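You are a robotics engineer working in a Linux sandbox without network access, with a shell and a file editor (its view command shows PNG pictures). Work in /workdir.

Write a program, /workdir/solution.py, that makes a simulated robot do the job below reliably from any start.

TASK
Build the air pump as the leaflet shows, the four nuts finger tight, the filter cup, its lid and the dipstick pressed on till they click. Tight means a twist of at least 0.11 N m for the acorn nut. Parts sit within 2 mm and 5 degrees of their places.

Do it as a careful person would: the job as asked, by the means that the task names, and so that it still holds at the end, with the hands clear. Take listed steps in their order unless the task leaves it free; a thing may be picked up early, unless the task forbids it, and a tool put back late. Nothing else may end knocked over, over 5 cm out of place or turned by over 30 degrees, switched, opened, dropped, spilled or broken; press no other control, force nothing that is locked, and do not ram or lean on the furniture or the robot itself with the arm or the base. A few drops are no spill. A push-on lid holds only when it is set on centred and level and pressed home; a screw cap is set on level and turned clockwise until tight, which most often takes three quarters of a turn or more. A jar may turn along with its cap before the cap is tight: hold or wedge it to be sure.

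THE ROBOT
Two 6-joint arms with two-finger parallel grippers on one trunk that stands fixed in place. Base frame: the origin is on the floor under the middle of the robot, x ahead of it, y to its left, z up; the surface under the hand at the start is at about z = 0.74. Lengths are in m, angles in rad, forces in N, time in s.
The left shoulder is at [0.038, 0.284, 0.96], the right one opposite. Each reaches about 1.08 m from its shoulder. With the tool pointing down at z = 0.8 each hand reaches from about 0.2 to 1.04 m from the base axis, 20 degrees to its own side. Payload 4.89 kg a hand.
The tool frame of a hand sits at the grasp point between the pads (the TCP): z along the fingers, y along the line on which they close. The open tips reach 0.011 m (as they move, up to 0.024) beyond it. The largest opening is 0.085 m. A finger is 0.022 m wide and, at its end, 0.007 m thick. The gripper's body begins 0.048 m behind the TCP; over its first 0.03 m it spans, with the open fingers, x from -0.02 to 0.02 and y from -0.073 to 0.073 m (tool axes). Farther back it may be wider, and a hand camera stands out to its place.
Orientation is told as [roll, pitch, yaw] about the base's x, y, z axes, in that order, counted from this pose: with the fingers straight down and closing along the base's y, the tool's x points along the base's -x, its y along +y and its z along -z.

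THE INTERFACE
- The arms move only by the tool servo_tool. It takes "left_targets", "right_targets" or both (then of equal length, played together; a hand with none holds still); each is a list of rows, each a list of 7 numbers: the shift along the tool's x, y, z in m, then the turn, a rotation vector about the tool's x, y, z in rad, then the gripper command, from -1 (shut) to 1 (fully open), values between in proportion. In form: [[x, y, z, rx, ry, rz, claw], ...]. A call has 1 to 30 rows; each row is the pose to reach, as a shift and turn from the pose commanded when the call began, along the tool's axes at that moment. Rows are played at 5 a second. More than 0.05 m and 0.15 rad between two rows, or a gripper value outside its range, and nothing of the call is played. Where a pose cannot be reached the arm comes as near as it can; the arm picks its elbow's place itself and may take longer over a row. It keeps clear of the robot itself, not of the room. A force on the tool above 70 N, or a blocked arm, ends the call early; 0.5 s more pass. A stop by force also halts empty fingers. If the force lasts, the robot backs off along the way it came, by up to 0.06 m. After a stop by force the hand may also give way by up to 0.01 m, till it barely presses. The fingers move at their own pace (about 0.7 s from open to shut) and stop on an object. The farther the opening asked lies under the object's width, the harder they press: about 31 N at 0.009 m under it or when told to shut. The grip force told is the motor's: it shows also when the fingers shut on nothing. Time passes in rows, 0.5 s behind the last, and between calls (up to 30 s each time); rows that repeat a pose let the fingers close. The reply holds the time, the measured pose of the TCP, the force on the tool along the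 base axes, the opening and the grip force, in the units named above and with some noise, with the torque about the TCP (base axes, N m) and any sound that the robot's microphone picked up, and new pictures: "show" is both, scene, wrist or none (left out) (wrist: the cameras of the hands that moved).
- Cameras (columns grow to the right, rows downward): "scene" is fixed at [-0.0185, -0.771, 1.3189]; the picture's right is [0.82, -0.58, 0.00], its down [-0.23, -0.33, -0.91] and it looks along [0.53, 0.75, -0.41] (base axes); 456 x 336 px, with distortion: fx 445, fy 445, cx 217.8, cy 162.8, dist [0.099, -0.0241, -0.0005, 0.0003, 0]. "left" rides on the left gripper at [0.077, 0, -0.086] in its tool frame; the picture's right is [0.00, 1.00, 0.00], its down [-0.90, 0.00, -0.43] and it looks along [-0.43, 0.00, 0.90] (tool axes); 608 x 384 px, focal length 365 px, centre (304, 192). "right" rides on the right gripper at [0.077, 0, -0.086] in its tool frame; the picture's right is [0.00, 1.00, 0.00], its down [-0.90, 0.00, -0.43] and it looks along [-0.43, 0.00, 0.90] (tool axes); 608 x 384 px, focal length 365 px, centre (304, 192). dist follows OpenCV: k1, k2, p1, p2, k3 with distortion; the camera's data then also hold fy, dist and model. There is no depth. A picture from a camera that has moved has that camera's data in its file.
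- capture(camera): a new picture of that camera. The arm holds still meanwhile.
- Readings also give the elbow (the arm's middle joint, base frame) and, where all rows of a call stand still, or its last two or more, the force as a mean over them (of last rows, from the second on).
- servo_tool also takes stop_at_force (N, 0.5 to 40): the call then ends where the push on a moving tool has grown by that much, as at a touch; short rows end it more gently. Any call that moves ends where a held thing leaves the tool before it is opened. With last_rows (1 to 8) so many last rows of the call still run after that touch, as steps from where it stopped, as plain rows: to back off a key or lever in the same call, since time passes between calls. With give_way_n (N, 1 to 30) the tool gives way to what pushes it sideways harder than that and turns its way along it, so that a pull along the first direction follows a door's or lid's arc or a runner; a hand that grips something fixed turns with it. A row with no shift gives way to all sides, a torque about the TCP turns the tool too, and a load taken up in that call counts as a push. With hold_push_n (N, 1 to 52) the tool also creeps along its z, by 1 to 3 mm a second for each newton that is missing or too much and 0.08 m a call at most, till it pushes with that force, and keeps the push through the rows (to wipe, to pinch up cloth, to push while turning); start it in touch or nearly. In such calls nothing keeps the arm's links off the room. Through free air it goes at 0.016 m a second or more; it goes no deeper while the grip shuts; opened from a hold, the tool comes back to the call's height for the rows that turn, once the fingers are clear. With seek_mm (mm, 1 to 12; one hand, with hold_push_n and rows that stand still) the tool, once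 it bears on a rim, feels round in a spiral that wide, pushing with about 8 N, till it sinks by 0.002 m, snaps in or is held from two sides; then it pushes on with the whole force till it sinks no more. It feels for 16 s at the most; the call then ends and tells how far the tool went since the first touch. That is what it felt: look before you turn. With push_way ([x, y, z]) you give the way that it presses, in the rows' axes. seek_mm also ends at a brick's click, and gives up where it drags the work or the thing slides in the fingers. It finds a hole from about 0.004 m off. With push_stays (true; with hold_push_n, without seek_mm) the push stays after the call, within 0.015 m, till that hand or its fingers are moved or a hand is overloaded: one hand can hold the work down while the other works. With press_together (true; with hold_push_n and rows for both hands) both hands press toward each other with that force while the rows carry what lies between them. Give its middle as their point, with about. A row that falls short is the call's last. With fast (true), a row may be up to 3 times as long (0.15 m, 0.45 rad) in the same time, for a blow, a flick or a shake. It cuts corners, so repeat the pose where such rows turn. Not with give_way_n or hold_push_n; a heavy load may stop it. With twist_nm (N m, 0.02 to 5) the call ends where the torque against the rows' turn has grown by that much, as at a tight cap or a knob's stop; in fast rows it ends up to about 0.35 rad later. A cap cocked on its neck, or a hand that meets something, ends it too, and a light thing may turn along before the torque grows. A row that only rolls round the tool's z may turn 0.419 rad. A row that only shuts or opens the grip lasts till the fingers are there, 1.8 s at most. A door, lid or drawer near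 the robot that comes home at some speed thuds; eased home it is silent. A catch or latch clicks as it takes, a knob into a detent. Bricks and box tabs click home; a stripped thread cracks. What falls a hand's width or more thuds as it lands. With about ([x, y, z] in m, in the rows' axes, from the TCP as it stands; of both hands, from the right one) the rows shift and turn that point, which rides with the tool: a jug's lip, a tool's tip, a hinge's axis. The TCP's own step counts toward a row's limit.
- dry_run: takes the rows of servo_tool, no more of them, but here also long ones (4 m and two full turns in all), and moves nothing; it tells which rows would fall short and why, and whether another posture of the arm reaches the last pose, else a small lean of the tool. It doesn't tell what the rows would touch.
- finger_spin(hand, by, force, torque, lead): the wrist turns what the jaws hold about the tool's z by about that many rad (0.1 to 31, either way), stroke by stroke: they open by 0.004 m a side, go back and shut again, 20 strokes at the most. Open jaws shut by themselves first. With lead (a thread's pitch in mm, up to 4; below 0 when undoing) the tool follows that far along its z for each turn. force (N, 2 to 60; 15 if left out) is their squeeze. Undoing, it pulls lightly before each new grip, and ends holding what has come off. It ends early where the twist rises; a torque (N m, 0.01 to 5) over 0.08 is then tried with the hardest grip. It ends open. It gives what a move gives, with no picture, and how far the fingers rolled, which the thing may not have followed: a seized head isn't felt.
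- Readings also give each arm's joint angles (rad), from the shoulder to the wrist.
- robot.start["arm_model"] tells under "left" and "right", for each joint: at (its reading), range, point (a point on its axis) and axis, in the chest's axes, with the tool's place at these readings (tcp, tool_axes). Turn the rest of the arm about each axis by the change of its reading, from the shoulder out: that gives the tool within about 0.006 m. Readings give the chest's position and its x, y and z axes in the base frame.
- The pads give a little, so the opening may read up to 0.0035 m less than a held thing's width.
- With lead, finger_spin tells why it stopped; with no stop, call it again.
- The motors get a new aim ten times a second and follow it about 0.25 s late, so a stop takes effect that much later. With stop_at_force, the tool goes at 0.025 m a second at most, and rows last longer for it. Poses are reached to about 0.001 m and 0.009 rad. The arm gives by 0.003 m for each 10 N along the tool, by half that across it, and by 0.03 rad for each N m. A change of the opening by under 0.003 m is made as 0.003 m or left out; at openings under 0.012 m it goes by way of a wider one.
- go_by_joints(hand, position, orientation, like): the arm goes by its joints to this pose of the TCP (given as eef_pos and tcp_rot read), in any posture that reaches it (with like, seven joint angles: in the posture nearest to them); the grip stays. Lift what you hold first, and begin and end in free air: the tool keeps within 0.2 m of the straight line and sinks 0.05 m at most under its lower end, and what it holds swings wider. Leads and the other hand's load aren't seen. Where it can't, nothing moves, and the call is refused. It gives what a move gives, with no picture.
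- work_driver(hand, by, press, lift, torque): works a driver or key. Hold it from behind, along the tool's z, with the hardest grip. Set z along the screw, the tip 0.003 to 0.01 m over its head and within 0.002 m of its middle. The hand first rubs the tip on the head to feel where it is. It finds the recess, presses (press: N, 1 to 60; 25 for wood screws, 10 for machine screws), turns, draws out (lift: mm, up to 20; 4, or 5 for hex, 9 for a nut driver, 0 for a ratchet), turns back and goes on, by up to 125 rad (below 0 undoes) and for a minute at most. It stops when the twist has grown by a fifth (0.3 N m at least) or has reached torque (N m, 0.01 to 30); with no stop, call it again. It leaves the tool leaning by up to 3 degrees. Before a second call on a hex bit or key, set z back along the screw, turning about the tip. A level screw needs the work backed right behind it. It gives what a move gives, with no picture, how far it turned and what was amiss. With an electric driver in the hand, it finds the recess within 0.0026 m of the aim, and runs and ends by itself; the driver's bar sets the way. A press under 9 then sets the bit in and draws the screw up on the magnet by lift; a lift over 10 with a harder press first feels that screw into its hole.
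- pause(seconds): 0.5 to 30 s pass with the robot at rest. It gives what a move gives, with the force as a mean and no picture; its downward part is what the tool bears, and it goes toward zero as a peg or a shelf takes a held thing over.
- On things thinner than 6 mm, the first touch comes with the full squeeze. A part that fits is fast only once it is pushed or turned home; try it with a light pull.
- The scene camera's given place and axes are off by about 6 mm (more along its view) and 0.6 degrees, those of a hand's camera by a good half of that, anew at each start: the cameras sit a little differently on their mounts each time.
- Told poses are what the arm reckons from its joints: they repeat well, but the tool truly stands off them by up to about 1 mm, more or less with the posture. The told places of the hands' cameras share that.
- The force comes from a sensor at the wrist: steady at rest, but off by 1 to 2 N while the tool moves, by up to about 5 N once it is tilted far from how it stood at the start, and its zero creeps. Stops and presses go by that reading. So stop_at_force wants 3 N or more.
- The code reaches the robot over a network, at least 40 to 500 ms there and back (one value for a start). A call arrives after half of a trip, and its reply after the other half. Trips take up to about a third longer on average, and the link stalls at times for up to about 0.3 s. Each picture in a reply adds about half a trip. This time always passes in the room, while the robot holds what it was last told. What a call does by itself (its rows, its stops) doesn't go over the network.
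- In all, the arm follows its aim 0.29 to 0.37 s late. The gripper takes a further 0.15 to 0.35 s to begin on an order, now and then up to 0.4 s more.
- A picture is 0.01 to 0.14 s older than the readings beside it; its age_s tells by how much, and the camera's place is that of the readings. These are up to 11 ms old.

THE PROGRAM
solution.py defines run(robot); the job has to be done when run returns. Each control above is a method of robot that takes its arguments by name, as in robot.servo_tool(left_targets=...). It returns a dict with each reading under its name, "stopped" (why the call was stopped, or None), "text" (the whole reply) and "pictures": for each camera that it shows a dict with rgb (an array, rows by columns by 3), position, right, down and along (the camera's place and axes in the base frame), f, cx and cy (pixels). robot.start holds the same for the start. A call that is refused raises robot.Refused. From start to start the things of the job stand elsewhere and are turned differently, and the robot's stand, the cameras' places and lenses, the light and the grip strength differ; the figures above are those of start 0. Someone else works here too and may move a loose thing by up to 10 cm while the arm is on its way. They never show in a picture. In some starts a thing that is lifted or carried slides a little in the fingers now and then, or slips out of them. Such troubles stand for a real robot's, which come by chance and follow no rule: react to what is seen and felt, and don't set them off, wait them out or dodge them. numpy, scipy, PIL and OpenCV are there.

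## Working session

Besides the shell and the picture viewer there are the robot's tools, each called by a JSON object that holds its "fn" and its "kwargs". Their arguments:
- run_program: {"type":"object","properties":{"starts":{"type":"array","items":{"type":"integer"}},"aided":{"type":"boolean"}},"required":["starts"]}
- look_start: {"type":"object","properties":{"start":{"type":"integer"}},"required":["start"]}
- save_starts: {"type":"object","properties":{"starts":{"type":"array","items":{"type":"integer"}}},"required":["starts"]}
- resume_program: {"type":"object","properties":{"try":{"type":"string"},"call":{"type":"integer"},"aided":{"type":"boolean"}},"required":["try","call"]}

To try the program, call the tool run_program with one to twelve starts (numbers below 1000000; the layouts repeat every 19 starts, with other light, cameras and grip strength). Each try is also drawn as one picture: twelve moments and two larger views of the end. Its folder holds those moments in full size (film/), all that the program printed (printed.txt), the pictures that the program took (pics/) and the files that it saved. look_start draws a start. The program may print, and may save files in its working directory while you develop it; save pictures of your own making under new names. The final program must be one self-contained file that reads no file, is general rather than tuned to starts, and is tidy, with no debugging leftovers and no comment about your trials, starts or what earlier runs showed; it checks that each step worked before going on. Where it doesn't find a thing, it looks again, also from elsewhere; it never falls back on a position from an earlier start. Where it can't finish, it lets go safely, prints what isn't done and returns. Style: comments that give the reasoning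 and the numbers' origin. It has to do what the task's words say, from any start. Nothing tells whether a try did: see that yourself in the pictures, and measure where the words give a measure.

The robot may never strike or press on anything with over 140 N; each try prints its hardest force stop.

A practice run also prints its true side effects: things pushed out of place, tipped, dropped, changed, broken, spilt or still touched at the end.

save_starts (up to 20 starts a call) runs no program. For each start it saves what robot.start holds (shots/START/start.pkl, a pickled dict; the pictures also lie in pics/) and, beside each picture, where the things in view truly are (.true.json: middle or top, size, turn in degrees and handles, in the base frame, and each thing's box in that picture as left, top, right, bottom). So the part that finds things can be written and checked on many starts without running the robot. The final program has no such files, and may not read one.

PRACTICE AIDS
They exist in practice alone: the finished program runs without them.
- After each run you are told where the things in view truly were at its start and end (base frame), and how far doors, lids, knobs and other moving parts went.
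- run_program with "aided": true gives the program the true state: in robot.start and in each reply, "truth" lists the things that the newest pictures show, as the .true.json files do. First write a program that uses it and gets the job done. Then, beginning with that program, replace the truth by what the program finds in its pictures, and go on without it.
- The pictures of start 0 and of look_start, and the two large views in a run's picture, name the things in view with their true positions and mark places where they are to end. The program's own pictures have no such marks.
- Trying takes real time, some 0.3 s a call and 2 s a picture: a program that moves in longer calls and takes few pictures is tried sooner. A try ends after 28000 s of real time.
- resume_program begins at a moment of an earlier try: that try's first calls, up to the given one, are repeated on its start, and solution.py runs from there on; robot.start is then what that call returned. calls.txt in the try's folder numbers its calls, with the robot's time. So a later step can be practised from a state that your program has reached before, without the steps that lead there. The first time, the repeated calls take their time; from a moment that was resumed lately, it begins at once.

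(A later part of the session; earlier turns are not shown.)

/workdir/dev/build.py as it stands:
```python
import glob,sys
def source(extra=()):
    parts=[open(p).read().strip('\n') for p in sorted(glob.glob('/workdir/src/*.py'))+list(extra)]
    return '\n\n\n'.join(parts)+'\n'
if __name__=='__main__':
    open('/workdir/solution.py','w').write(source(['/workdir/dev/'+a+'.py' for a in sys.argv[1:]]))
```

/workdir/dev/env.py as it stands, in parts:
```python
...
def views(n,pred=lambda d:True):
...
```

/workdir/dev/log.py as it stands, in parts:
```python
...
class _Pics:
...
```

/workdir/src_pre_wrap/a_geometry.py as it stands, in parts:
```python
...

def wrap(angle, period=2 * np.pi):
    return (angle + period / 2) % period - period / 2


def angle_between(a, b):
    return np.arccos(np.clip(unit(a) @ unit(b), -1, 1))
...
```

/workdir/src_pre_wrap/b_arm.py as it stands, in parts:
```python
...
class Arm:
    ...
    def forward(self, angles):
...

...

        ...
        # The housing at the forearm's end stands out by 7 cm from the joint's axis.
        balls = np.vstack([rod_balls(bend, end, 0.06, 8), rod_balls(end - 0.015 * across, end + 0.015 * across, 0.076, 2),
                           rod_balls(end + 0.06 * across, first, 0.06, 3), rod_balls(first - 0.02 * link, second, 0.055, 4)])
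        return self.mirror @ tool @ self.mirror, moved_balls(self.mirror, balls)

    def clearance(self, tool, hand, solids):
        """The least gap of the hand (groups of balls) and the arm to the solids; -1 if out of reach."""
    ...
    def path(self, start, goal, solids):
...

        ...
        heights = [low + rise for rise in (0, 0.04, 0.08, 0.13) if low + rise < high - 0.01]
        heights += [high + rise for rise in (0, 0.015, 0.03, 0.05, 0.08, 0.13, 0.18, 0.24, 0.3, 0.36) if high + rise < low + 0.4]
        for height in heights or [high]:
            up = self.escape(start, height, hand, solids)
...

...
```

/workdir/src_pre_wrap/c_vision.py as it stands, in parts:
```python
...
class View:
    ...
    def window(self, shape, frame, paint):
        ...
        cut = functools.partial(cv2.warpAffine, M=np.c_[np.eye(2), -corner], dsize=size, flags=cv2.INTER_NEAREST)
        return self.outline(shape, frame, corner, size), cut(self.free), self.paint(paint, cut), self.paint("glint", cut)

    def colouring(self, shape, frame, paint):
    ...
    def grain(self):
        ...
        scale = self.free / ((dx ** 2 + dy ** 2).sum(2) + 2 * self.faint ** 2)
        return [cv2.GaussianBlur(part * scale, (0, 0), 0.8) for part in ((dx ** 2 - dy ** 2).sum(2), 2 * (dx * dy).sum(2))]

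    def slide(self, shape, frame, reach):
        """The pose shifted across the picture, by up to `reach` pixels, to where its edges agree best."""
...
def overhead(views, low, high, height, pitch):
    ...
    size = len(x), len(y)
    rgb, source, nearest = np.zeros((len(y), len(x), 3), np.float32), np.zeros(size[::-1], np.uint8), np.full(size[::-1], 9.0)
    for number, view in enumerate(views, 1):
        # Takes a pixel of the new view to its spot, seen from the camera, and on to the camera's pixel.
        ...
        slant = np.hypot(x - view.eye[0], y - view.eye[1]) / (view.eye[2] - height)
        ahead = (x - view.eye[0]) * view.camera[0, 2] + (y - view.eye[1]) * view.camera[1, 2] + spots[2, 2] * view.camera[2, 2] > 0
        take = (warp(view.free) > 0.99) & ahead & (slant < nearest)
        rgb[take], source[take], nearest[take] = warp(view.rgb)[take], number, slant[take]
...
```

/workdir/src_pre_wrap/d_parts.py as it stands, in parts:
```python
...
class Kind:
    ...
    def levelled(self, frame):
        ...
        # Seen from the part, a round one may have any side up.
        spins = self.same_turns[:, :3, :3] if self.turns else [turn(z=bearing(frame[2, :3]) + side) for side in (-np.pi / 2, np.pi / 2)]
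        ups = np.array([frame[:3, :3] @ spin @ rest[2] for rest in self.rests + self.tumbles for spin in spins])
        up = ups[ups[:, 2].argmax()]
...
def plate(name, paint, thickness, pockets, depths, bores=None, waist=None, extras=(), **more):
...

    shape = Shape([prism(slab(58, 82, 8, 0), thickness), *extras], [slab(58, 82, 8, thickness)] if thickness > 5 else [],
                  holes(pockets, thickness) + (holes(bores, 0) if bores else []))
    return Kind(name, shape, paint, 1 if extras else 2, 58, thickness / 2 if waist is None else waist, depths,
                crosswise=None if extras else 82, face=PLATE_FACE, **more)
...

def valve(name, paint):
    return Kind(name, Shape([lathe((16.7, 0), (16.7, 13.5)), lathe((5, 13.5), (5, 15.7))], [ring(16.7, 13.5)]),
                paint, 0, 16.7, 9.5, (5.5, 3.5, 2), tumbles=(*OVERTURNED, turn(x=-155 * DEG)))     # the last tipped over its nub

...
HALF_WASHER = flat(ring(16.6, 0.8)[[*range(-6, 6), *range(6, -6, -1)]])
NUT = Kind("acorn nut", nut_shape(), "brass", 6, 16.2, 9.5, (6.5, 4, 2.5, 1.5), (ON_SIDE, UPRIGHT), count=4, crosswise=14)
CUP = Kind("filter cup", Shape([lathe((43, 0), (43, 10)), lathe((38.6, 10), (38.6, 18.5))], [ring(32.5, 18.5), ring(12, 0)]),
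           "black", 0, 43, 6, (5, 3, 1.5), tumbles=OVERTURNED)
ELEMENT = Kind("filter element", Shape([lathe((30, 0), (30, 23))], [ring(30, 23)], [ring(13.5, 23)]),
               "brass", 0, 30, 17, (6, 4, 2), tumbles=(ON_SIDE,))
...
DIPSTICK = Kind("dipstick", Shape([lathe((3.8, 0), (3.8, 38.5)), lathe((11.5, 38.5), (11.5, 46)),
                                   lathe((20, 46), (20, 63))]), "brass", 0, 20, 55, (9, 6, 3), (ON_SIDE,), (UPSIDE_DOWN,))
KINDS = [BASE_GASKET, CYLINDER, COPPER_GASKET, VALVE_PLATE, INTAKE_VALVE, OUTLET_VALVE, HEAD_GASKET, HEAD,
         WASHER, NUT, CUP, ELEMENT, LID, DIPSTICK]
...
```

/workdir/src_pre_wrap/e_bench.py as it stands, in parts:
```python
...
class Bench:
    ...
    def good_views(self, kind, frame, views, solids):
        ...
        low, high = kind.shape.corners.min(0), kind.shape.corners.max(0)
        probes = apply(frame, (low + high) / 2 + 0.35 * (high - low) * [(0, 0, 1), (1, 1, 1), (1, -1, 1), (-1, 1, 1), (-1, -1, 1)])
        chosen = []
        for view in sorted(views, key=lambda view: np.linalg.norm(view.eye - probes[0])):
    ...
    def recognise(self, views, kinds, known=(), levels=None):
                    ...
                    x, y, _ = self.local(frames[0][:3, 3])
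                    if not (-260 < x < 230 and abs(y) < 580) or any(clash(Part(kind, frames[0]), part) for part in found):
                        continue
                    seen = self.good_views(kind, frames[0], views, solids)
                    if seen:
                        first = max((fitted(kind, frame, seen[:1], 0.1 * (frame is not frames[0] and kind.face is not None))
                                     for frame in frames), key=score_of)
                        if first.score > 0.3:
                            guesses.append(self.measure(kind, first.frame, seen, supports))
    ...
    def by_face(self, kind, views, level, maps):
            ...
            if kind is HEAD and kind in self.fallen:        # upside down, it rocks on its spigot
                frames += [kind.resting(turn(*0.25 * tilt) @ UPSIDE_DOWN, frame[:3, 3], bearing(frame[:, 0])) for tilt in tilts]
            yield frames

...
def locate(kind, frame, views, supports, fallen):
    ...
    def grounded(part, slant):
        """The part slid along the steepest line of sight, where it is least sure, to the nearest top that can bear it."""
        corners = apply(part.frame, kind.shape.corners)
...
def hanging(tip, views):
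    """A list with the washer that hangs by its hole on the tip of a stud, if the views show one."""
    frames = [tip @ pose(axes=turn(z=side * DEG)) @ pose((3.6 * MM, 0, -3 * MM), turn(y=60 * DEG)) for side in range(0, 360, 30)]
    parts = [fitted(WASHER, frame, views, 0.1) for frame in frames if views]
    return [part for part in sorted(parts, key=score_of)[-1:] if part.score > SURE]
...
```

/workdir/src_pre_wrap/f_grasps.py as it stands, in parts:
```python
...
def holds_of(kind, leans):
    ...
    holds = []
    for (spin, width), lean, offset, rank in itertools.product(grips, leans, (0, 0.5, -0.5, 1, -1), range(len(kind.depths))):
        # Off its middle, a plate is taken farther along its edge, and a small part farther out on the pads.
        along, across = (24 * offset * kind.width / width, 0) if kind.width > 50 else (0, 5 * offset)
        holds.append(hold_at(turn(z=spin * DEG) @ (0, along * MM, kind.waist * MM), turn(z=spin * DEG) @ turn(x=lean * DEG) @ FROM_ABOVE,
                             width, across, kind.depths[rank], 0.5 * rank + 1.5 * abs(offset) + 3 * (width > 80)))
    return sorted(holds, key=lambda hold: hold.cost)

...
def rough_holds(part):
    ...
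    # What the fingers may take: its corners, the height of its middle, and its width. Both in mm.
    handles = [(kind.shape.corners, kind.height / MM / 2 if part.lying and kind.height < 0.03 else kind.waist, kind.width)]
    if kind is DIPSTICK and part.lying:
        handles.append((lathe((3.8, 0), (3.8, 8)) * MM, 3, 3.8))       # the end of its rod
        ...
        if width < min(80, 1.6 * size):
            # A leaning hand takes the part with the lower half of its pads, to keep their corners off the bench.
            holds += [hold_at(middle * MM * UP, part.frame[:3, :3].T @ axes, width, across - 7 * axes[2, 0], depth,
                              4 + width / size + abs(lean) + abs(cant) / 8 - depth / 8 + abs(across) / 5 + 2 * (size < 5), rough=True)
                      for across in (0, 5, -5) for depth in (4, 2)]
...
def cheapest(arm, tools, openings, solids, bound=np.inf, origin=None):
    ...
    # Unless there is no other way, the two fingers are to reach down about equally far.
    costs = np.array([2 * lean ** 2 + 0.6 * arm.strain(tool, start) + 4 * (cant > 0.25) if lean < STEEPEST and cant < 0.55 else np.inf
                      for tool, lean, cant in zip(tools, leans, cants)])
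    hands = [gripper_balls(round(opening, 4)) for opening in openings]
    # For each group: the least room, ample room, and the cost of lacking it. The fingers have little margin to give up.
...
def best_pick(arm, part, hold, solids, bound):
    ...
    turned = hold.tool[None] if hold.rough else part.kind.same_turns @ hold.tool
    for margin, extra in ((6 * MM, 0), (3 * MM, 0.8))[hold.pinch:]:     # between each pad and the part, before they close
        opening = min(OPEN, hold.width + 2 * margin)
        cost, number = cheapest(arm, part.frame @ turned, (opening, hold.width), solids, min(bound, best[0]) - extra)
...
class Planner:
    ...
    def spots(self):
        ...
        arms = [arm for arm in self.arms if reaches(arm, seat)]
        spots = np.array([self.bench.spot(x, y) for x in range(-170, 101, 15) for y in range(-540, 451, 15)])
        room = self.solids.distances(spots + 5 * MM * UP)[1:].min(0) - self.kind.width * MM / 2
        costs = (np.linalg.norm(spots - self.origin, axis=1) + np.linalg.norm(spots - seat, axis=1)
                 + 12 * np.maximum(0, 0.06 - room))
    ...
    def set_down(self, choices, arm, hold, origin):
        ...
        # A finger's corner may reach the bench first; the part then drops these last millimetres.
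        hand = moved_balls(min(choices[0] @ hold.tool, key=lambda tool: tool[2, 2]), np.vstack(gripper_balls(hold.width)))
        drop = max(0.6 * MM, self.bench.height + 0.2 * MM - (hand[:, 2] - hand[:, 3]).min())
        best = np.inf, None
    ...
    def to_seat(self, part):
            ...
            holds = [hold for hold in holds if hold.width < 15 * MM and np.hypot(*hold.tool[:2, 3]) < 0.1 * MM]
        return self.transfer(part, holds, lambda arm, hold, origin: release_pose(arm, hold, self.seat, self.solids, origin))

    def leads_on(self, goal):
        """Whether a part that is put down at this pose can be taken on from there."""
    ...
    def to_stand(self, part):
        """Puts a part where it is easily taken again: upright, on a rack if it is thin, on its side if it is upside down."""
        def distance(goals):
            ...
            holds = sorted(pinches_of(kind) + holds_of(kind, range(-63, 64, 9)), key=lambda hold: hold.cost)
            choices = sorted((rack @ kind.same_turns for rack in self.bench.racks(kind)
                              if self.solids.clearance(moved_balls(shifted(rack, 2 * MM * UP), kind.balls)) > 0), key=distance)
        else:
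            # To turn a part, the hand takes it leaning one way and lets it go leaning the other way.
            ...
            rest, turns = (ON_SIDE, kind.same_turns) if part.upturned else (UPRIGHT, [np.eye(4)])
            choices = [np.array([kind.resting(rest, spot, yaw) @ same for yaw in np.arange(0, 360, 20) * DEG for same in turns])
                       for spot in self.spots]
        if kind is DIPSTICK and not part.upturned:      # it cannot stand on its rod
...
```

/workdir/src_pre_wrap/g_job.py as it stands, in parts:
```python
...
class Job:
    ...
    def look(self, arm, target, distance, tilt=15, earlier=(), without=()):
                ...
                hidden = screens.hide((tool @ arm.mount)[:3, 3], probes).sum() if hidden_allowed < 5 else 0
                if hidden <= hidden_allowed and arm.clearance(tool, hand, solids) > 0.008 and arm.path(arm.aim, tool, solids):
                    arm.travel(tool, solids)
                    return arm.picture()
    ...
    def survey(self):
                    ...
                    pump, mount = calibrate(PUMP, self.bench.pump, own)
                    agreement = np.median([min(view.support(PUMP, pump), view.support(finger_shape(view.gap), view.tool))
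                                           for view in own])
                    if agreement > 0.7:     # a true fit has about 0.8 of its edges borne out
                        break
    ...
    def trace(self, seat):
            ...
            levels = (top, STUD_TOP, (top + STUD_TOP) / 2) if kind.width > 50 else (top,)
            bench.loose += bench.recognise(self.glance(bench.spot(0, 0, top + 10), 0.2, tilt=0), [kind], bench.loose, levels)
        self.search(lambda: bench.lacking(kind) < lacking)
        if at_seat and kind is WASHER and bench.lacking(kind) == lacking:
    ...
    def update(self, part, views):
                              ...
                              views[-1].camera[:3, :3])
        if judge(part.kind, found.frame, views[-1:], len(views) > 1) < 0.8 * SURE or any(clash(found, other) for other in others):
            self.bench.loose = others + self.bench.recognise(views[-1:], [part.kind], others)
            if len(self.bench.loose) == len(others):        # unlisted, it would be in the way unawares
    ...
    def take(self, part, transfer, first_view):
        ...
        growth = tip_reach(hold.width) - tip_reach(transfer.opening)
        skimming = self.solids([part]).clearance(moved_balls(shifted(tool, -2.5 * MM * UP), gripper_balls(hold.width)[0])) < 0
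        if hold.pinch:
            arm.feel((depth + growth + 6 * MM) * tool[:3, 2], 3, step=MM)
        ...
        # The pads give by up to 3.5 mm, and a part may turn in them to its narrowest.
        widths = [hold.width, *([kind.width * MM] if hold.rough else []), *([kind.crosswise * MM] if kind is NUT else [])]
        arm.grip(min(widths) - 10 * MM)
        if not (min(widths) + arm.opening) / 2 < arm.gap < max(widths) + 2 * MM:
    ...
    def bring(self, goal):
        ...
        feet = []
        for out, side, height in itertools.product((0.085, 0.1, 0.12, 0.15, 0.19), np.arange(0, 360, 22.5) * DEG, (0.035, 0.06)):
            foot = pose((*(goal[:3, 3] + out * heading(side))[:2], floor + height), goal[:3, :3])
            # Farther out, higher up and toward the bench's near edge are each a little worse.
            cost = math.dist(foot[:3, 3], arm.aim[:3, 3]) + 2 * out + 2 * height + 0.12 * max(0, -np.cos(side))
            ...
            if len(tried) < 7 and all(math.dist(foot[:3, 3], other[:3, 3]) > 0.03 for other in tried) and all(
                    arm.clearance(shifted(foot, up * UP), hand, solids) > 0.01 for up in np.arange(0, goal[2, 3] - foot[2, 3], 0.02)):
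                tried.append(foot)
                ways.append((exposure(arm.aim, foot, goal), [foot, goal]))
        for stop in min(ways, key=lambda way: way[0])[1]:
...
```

```bash
cd /workdir; cat > /tmp/e5.py <<'E'
import sys; sys.path.insert(0,'/workdir/dev'); from ed import *
sub('a','''def wrap(angle, period=2 * np.pi):
    return (angle + period / 2) % period - period / 2


''','')
sub('b','''        balls = np.vstack([rod_balls(bend, end, 0.06, 8), rod_balls(end - 0.015 * across, end + 0.015 * across, 0.076, 2),
                           rod_balls(end + 0.06 * across, first, 0.06, 3), rod_balls(first - 0.02 * link, second, 0.055, 4)])
''','''        balls = np.vstack([rod_balls(bend, end, 0.06, 8),
                           rod_balls(end - 0.015 * across, end + 0.015 * across, 0.076, 2),
                           rod_balls(end + 0.06 * across, first, 0.06, 3),
                           rod_balls(first - 0.02 * link, second, 0.055, 4)])
''')
sub('b','''0.24, 0.3, 0.36) if high + rise < low + 0.4]''','''0.24, 0.3, 0.36)
                    if high + rise < low + 0.4]''')
sub('c','''        return self.outline(shape, frame, corner, size), cut(self.free), self.paint(paint, cut), self.paint("glint", cut)
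''','''        drawing = self.outline(shape, frame, corner, size)
        return drawing, cut(self.free), self.paint(paint, cut), self.paint("glint", cut)
''')
sub('c','''        return [cv2.GaussianBlur(part * scale, (0, 0), 0.8) for part in ((dx ** 2 - dy ** 2).sum(2), 2 * (dx * dy).sum(2))]
''','''        return [cv2.GaussianBlur(part * scale, (0, 0), 0.8)
                for part in ((dx ** 2 - dy ** 2).sum(2), 2 * (dx * dy).sum(2))]
''')
sub('c','''    rgb, source, nearest = np.zeros((len(y), len(x), 3), np.float32), np.zeros(size[::-1], np.uint8), np.full(size[::-1], 9.0)
''','''    rgb = np.zeros((len(y), len(x), 3), np.float32)
    source, nearest = np.zeros(size[::-1], np.uint8), np.full(size[::-1], 9.0)
''')
sub('c','''        ahead = (x - view.eye[0]) * view.camera[0, 2] + (y - view.eye[1]) * view.camera[1, 2] + spots[2, 2] * view.camera[2, 2] > 0
''','''        along = view.camera[:3, 2]
        ahead = (x - view.eye[0]) * along[0] + (y - view.eye[1]) * along[1] + spots[2, 2] * along[2] > 0
''')
sub('d','''        spins = self.same_turns[:, :3, :3] if self.turns else [turn(z=bearing(frame[2, :3]) + side) for side in (-np.pi / 2, np.pi / 2)]
''','''        spins = (self.same_turns[:, :3, :3] if self.turns
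                 else [turn(z=bearing(frame[2, :3]) + side) for side in (-np.pi / 2, np.pi / 2)])
''')
sub('d','''*extras], [slab(58, 82, 8, thickness)] if thickness > 5 else [],
''','''*extras],
                  [slab(58, 82, 8, thickness)] if thickness > 5 else [],
''')
sub('d','''def valve(name, paint):
''','''def valve(name, paint):
    """A short cylinder with a nub on top. Upside down, it may also lie tipped over that."""
''')
sub('d','''     # the last tipped over its nub''','')
sub('d','''(ON_SIDE, UPRIGHT), count=4, crosswise=14)''','''(ON_SIDE, UPRIGHT),
           count=4, crosswise=14)''')
sub('d','''lathe((38.6, 10), (38.6, 18.5))], [ring(32.5, 18.5), ring(12, 0)]),
           "black", 0,''','''lathe((38.6, 10), (38.6, 18.5))],
                               [ring(32.5, 18.5), ring(12, 0)]),
           "black", 0,''')
sub('d','''lathe((20, 46), (20, 63))]), "brass", 0, 20, 55, (9, 6, 3), (ON_SIDE,), (UPSIDE_DOWN,))''','''lathe((20, 46), (20, 63))]),
                "brass", 0, 20, 55, (9, 6, 3), (ON_SIDE,), (UPSIDE_DOWN,))''')
sub('e','''        probes = apply(frame, (low + high) / 2 + 0.35 * (high - low) * [(0, 0, 1), (1, 1, 1), (1, -1, 1), (-1, 1, 1), (-1, -1, 1)])
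''','''        spread = [(0, 0, 1), (1, 1, 1), (1, -1, 1), (-1, 1, 1), (-1, -1, 1)]
        probes = apply(frame, (low + high) / 2 + 0.35 * (high - low) * spread)
''')
sub('e','''                    if not (-260 < x < 230 and abs(y) < 580) or any(clash(Part(kind, frames[0]), part) for part in found):
''','''                    on_bench = -260 < x < 230 and abs(y) < 580
                    if not on_bench or any(clash(Part(kind, frames[0]), part) for part in found):
''')
sub('e','''                        first = max((fitted(kind, frame, seen[:1], 0.1 * (frame is not frames[0] and kind.face is not None))
                                     for frame in frames), key=score_of)
''','''                        slant = 0.1 if kind.face else 0     # but for the first, the guesses of a flat part are tilted
                        first = max((fitted(kind, frame, seen[:1], slant * (frame is not frames[0]))
                                     for frame in frames), key=score_of)
''')
sub('e','''frame[:3, 3], bearing(frame[:, 0])) for tilt in tilts]''','''frame[:3, 3], bearing(frame[:, 0]))
                           for tilt in tilts]''')
sub('e','''"""The part slid along the steepest line of sight, where it is least sure, to the nearest top that can bear it."""''','''"""The part slid along the steepest line of sight, where it is least sure, onto a top that can bear it."""''')
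sub('e','''turn(y=60 * DEG)) for side in range(0, 360, 30)]''','''turn(y=60 * DEG))
              for side in range(0, 360, 30)]''')
sub('f','''    for (spin, width), lean, offset, rank in itertools.product(grips, leans, (0, 0.5, -0.5, 1, -1), range(len(kind.depths))):
''','''    for (spin, width), lean, offset, (rank, depth) in itertools.product(
            grips, leans, (0, 0.5, -0.5, 1, -1), enumerate(kind.depths)):
''')
sub('f','''        holds.append(hold_at(turn(z=spin * DEG) @ (0, along * MM, kind.waist * MM), turn(z=spin * DEG) @ turn(x=lean * DEG) @ FROM_ABOVE,
                             width, across, kind.depths[rank], 0.5 * rank + 1.5 * abs(offset) + 3 * (width > 80)))
''','''        spun = turn(z=spin * DEG)
        holds.append(hold_at(spun @ (0, along * MM, kind.waist * MM), spun @ turn(x=lean * DEG) @ FROM_ABOVE,
                             width, across, depth, 0.5 * rank + 1.5 * abs(offset) + 3 * (width > 80)))
''')
sub('f','''    handles = [(kind.shape.corners, kind.height / MM / 2 if part.lying and kind.height < 0.03 else kind.waist, kind.width)]
''','''    stubby = part.lying and kind.height < 0.03
    handles = [(kind.shape.corners, kind.height / MM / 2 if stubby else kind.waist, kind.width)]
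''')
sub('f','''            # A leaning hand takes the part with the lower half of its pads, to keep their corners off the bench.
''','''            cost = 4 + width / size + abs(lean) + abs(cant) / 8 + 2 * (size < 5)
            # A leaning hand takes the part with the lower half of its pads, to keep their corners off the bench.
''')
sub('f','''4 + width / size + abs(lean) + abs(cant) / 8 - depth / 8 + abs(across) / 5 + 2 * (size < 5), rough=True)''','''cost - depth / 8 + abs(across) / 5, rough=True)''')
sub('f','''+ 4 * (cant > 0.25) if lean < STEEPEST and cant < 0.55 else np.inf
''','''+ 4 * (cant > 0.25)
                      if lean < STEEPEST and cant < 0.55 else np.inf
''')
sub('f','''    for margin, extra in ((6 * MM, 0), (3 * MM, 0.8))[hold.pinch:]:     # between each pad and the part, before they close
''','''    # The margin is that between each pad and the part, before they close.
    for margin, extra in ((6 * MM, 0), (3 * MM, 0.8))[hold.pinch:]:
''')
sub('f','''        hand = moved_balls(min(choices[0] @ hold.tool, key=lambda tool: tool[2, 2]), np.vstack(gripper_balls(hold.width)))
''','''        steepest = min(choices[0] @ hold.tool, key=lambda tool: tool[2, 2])
        hand = moved_balls(steepest, np.vstack(gripper_balls(hold.width)))
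''')
sub('f','''        return self.transfer(part, holds, lambda arm, hold, origin: release_pose(arm, hold, self.seat, self.solids, origin))
''','''        return self.transfer(part, holds,
                             lambda arm, hold, origin: release_pose(arm, hold, self.seat, self.solids, origin))
''')
sub('f','''"""Puts a part where it is easily taken again: upright, on a rack if it is thin, on its side if it is upside down."""''','''"""Puts a part where it is easily taken again: upright, on a rack if thin, on its side if upside down."""''')
sub('f','''            choices = sorted((rack @ kind.same_turns for rack in self.bench.racks(kind)
                              if self.solids.clearance(moved_balls(shifted(rack, 2 * MM * UP), kind.balls)) > 0), key=distance)
''','''            choices = [rack @ kind.same_turns for rack in self.bench.racks(kind)
                       if self.solids.clearance(moved_balls(shifted(rack, 2 * MM * UP), kind.balls)) > 0]
            choices.sort(key=distance)
''')
sub('f','''            choices = [np.array([kind.resting(rest, spot, yaw) @ same for yaw in np.arange(0, 360, 20) * DEG for same in turns])
''','''            yaws = np.arange(0, 360, 20) * DEG
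            choices = [np.array([kind.resting(rest, spot, yaw) @ same for yaw in yaws for same in turns])
''')
sub('g','''                if hidden <= hidden_allowed and arm.clearance(tool, hand, solids) > 0.008 and arm.path(arm.aim, tool, solids):
''','''                if (hidden <= hidden_allowed and arm.clearance(tool, hand, solids) > 0.008
                        and arm.path(arm.aim, tool, solids)):
''')
sub('g','''                    agreement = np.median([min(view.support(PUMP, pump), view.support(finger_shape(view.gap), view.tool))
                                           for view in own])
''','''                    agreement = np.median([min(view.support(finger_shape(view.gap), view.tool),
                                               view.support(PUMP, pump)) for view in own])
''')
sub('g','''            bench.loose += bench.recognise(self.glance(bench.spot(0, 0, top + 10), 0.2, tilt=0), [kind], bench.loose, levels)
''','''            views = self.glance(bench.spot(0, 0, top + 10), 0.2, tilt=0)
            bench.loose += bench.recognise(views, [kind], bench.loose, levels)
''')
sub('g','''        if judge(part.kind, found.frame, views[-1:], len(views) > 1) < 0.8 * SURE or any(clash(found, other) for other in others):
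''','''        shown = judge(part.kind, found.frame, views[-1:], known=len(views) > 1) > 0.8 * SURE
        if not shown or any(clash(found, other) for other in others):
''')
sub('g','''        skimming = self.solids([part]).clearance(moved_balls(shifted(tool, -2.5 * MM * UP), gripper_balls(hold.width)[0])) < 0
''','''        fingers = gripper_balls(hold.width)[0]
        skimming = self.solids([part]).clearance(moved_balls(shifted(tool, -2.5 * MM * UP), fingers)) < 0
''')
sub('g','''        widths = [hold.width, *([kind.width * MM] if hold.rough else []), *([kind.crosswise * MM] if kind is NUT else [])]
''','''        widths = [hold.width] + [kind.width * MM] * hold.rough + [NUT.crosswise * MM] * (kind is NUT)
''')
sub('g','''        for out, side, height in itertools.product((0.085, 0.1, 0.12, 0.15, 0.19), np.arange(0, 360, 22.5) * DEG, (0.035, 0.06)):
''','''        for out, side, height in itertools.product(
                (0.085, 0.1, 0.12, 0.15, 0.19), np.arange(0, 360, 22.5) * DEG, (0.035, 0.06)):
''')
sub('g','''                    arm.clearance(shifted(foot, up * UP), hand, solids) > 0.01 for up in np.arange(0, goal[2, 3] - foot[2, 3], 0.02)):
''','''                    arm.clearance(shifted(foot, up * UP), hand, solids) > 0.01
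                    for up in np.arange(0, goal[2, 3] - foot[2, 3], 0.02)):
''')
E
python3 /tmp/e5.py; awk 'length>120{print FILENAME":"FNR": "$0}' src/*.py; grep -n "wrap(" dev/log.py | grep -v "_wrap(" ; python3 dev/build.py; python3 -c "import solution"; sleep 420; cat /tmp/plan_all.txt | cut -c1-160
```

```text
029_start193 [0.59 0.03]
  cpu 59 sim 641 transfers 27 rows/high [410 221]
029_start194 [ 0.44 -0.02]
  acorn nut       bench right  cost 8.4 open 28 ov10 pick [ -95. -375.    7.] side  90 lean 36 place [ -80. -300.    0.] side 110 lean 54 0.2s
  dipstick        seat  right  cost 5.9 open 32 ov16 pick [ -50. -150.   11.] side 134 lean 51 place +0 side 180 lean 45 0.3s
  cpu 67 sim 654 transfers 28 rows/high [428 232]
029_start196 [0.59 0.03]
  copper gasket   seat  right  cost 5.9 open 85 ov18 pick [-36. 304.  21.] side 177 lean  4 place +12 side-180 lean 18 0.3s
  NOWAY right [ 0.44 -0.1   0.82] [ 0.4 -0.1  0.8] [ 0.48  0.37  2.01  2.23  1.67 -0.56] [ 0.77  0.44  2.22  2.65  2.2  -1.56]
Trying again: the right hand has no free way.
  cpu 64 sim 662 transfers 28 rows/high [424 222]
029_start198 [0.54 0.08]
  acorn nut       bench left  rough cost 6.3 open 33 ov10 pick [107.  36.   7.] side-150 lean 18 place [100.  81.   7.] side-169 lean 18 4.5s
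  dipstick        seat  right  cost 6.0 open 32 ov16 pick [ -92. -270.   10.] side -14 lean 36 place +2 side-180 lean 54 0.1s
  cpu 74 sim 663 transfers 28 rows/high [422 241]
029_start199 [ 0.44 -0.07]
  acorn nut       bench right  cost 9.5 open 28 ov11 pick [-107. -338.    7.] side 167 lean 45 place [-140.    0.    0.] side -70 lean 45 0.8s
  dipstick        bench right rough cost 8.3 open 34 ov14 pick [  53. -390.   11.] side-150 lean 27 place [ -11. -189.   15.] side 143 lean 27 3.3s
  dipstick        seat  right  cost 6.1 open 32 ov16 pick [ -50. -150.   11.] side -47 lean 41 place +2 side 180 lean 54 0.2s
  NOWAY right [ 0.41 -0.25  0.82] [ 0.36 -0.19  0.8 ] [-0.01  0.08  2.42  2.41  1.41  1.03] [ 0.71  0.4   2.51  3.01  2.27 -1.68]
Trying again: the right hand has no free way.
  dipstick        seat  right  cost 5.7 open 32 ov16 pick [ -50. -150.   11.] side 133 lean 41 place +2 side 180 lean 54 0.4s
  cpu 76 sim 705 transfers 30 rows/high [414 255]
029_start201 [ 0.44 -0.02]
  cpu 87 sim 737 transfers 31 rows/high [418 220]
033_start316 [0.79 0.23]
  NONE filter element [ 96. -40.  17.]
  NONE filter element [ 96. -40.  17.]
  NONE dipstick [ 88. -16.  10.]
  filter element  bench left  rough cost 9.2 open 46 ov11 pick [ 96. -40.  17.] side-170 lean 12 place [ -65. -195.    0.] side -80 lean 12 7.6s
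  NONE dipstick [ 88. -16.  10.]
  NONE dipstick [ 88. -16.  10.]
  dipstick        bench left  rough cost 16.6 open 10 ov6 pick [ 88. -16.  10.] side -90 lean 54 place [-170.  235.   10.] side -93 lean 54 2.9s
  dipstick        seat  right  cost 6.3 open 32 ov16 pick [-170.  180.   10.] side  90 lean 45 place +0 side-180 lean 45 0.3s
  cpu 101 sim 750 transfers 30 rows/high [433 218]
029_start204 [ 0.44 -0.02]
  acorn nut       bench left   cost 8.2 open 28 ov12 pick [-140.   45.    7.] side-135 lean 54 place [-140.   45.    0.] side 110 lean 36 0.4s
  acorn nut       bench right  cost 8.3 open 28 ov12 pick [-140.  -45.    7.] side 135 lean 54 place [-140.  -45.    0.] side-170 lean 36 0.6s
  cpu 78 sim 696 transfers 28 rows/high [460 221]
029_start207 [ 0.59 -0.02]
  cpu 82 sim 664 transfers 29 rows/high [449 235]
029_start208 [0.44 0.08]
  acorn nut       bench right  cost 8.9 open 28 ov10 pick [ -20. -314.    7.] side 123 lean 36 place [ -50. -330.    0.] side  90 lean 54 0.2s
  acorn nut       bench right  cost 8.0 open 28 ov10 pick [ -50. -330.    7.] side  45 lean 36 place [ -50. -330.    0.] side  90 lean 54 0.4s
  acorn nut       bench right  cost 8.8 open 28 ov12 pick [-140.  -45.    7.] side 135 lean 54 place [-140.  -45.    0.] side-110 lean 36 0.5s
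  acorn nut       bench right  cost 8.8 open 28 ov12 pick [-140.  -45.    7.] side 135 lean 54 place [-140.  -45.    0.] side-110 lean 36 0.7s
  dipstick        seat  right  cost 7.2 open 32 ov16 pick [ -88. -111.   10.] side   1 lean 35 place +24 side-150 lean 54 0.5s
  cpu 82 sim 698 transfers 27 rows/high [446 240]
033_start304 [0.54 0.08]
  acorn nut       bench left   cost 8.7 open 28 ov10 pick [ -74. -138.    7.] side   5 lean 36 place [ -65. -180.    0.] side -10 lean 54 0.4s
  acorn nut       bench right  cost 9.4 open 28 ov10 pick [ -50. -360.    7.] side  45 lean 36 place [ -65. -180.    0.] side  90 lean 54 0.4s
  dipstick        seat  right  cost 5.7 open 32 ov16 pick [-138. -137.   10.] side  65 lean 36 place +2 side-180 lean 54 0.1s
  cpu 81 sim 644 transfers 27 rows/high [399 212]
033_start305 [ 0.44 -0.02]
  acorn nut       bench right  cost 8.1 open 28 ov10 pick [-140.  -45.    7.] side -45 lean 36 place [-140.  -45.    0.] side 130 lean 54 0.5s
  dipstick        seat  right  cost 6.0 open 32 ov16 pick [-110. -255.   11.] side 138 lean 49 place +0 side-165 lean 45 0.3s
  cpu 96 sim 675 transfers 29 rows/high [429 225]
```

```bash
cd /workdir; cat > /tmp/e6.py <<'E'
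import sys; sys.path.insert(0,'/workdir/dev'); from ed import *
sub('f','''        spots = np.array([self.bench.spot(x, y) for x in range(-170, 101, 15) for y in range(-540, 451, 15)])
''','''        spots = np.array([self.bench.spot(x, y) for x in range(-170, 101, 15) for y in range(-540, 451, 15)
                          if x < 60 or abs(y) > 140])       # behind the pump it gets tight as that grows
''')
E
python3 /tmp/e6.py; while pgrep -f "plan.py all" >/dev/null; do sleep 5; done; tail -n +62 /tmp/plan_all.txt | cut -c1-150; cd dev; OMP_NUM_THREADS=1 python3 plan.py 029_start198 033_start314 | cut -c1-150
```

```text
Trying again: the right hand has no free way.
  dipstick        seat  left   cost 5.6 open 32 ov16 pick [ -50. -150.   10.] side  90 lean 36 place +2 side-180 lean 54 0.6s
  cpu 66 sim 690 transfers 28 rows/high [439 215]
033_start309 [0.49 0.08]
  acorn nut       bench right  cost 8.7 open 28 ov11 pick [-118. -230.    7.] side-161 lean 45 place [ -95. -150.    0.] side -90 lean 45 0.4s
  cpu 46 sim 649 transfers 25 rows/high [408 227]
033_start311 [0.69 0.03]
  filter element  bench right  cost 4.0 open 36 ov20 pick [102. -55.  17.] side -90 lean 36 place [-170.  -60.    0.] side 180 lean 36 2.9s
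  acorn nut       bench right  cost 8.3 open 28 ov11 pick [ -87. -218.    7.] side-159 lean 45 place [ -65. -195.    0.] side-170 lean 45 0.3s
  dipstick        seat  right  cost 7.1 open 32 ov16 pick [ -50. -335.   10.] side-151 lean 36 place +0 side 180 lean 54 0.1s
  cpu 56 sim 655 transfers 27 rows/high [449 236]
033_start314 [0.54 0.13]
  acorn nut       bench left  rough cost 8.1 open 34 ov9 pick [103. -39.   7.] side  10 lean  0 place [-147.  -38.    7.] side  91 lean  0 11.0s
  NOWAY left [0.64 0.06 0.86] [0.65 0.09 0.81] [ 0.41  0.63  1.46  2.02  1.74 -1.15] [ 0.31  0.65  1.61  2.26  1.57 -2.66]
Trying again: the left hand has no free way.
  acorn nut       bench left   cost 8.2 open 28 ov14 pick [103. -39.   7.] side-126 lean 36 place [-147.  -38.    7.] side -45 lean 36 10.3s
  acorn nut       bench right  cost 8.1 open 28 ov10 pick [ -60. -192.    7.] side -89 lean 36 place [-125. -150.    0.] side 110 lean 54 0.3s
  acorn nut       bench right  cost 8.8 open 28 ov11 pick [-140.  -45.    7.] side 135 lean 45 place [-140.  -45.    0.] side-130 lean 45 0.3s
  cpu 80 sim 666 transfers 26 rows/high [415 224]
033_start317 [ 0.59 -0.02]
  cpu 41 sim 584 transfers 25 rows/high [420 236]
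033_start319 [0.49 0.03]
  cpu 58 sim 675 transfers 27 rows/high [396 214]
033_start320 [0.49 0.03]
  dipstick        seat  right  cost 5.7 open 32 ov16 pick [ -65. -150.   10.] side -45 lean 36 place +2 side-180 lean 54 0.1s
  NOWAY right [ 0.45 -0.14  0.82] [ 0.4  -0.09  0.8 ] [0.28 0.31 2.11 2.29 1.44 0.79] [ 0.78  0.46  2.2   2.66  2.2  -1.57]
Trying again: the right hand has no free way.
  cpu 56 sim 626 transfers 27 rows/high [445 215]
029_start198 [0.54 0.08]
  acorn nut       bench left  rough cost 6.6 open 33 ov10 pick [107.  36.   7.] side-150 lean 18 place [-147.   52.    7.] side  56 lean 18 5.2s
  dipstick        seat  right  cost 6.0 open 32 ov16 pick [ -92. -270.   10.] side -14 lean 36 place +2 side-180 lean 54 0.2s
  cpu 98 sim 668 transfers 29 rows/high [422 239]
033_start314 [0.54 0.13]
  acorn nut       bench left  rough cost 8.1 open 34 ov9 pick [103. -39.   7.] side  10 lean  0 place [-147.  -38.    7.] side  91 lean  0 14.3s
  NOWAY left [0.64 0.06 0.86] [0.65 0.09 0.81] [ 0.41  0.63  1.46  2.02  1.74 -1.15] [ 0.31  0.65  1.61  2.26  1.57 -2.66]
Trying again: the left hand has no free way.
  acorn nut       bench left   cost 8.2 open 28 ov14 pick [103. -39.   7.] side-126 lean 36 place [-147.  -38.    7.] side -45 lean 36 18.1s
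  acorn nut       bench right  cost 8.1 open 28 ov10 pick [ -60. -192.    7.] side -89 lean 36 place [-125. -150.    0.] side 110 lean 54 0.4s
  acorn nut       bench right  cost 8.8 open 28 ov11 pick [-140.  -45.    7.] side 135 lean 45 place [-140.  -45.    0.] side-130 lean 45 0.4s
  cpu 119 sim 666 transfers 26 rows/high [415 224]
```

```bash
cd /workdir && ls && python3 dev/build.py log && wc -l solution.py && python3 -c "import ast;ast.parse(open('solution.py').read())" && ps aux | grep -c python
```

```text
dev
pics
runs
shots
solution.py
src
src_bak_0940
src_bak_1230
src_bak_1400
src_bak_1510
src_bak_1720
src_bak_1805
src_pre_wrap
start0
v
2452 solution.py
2
```

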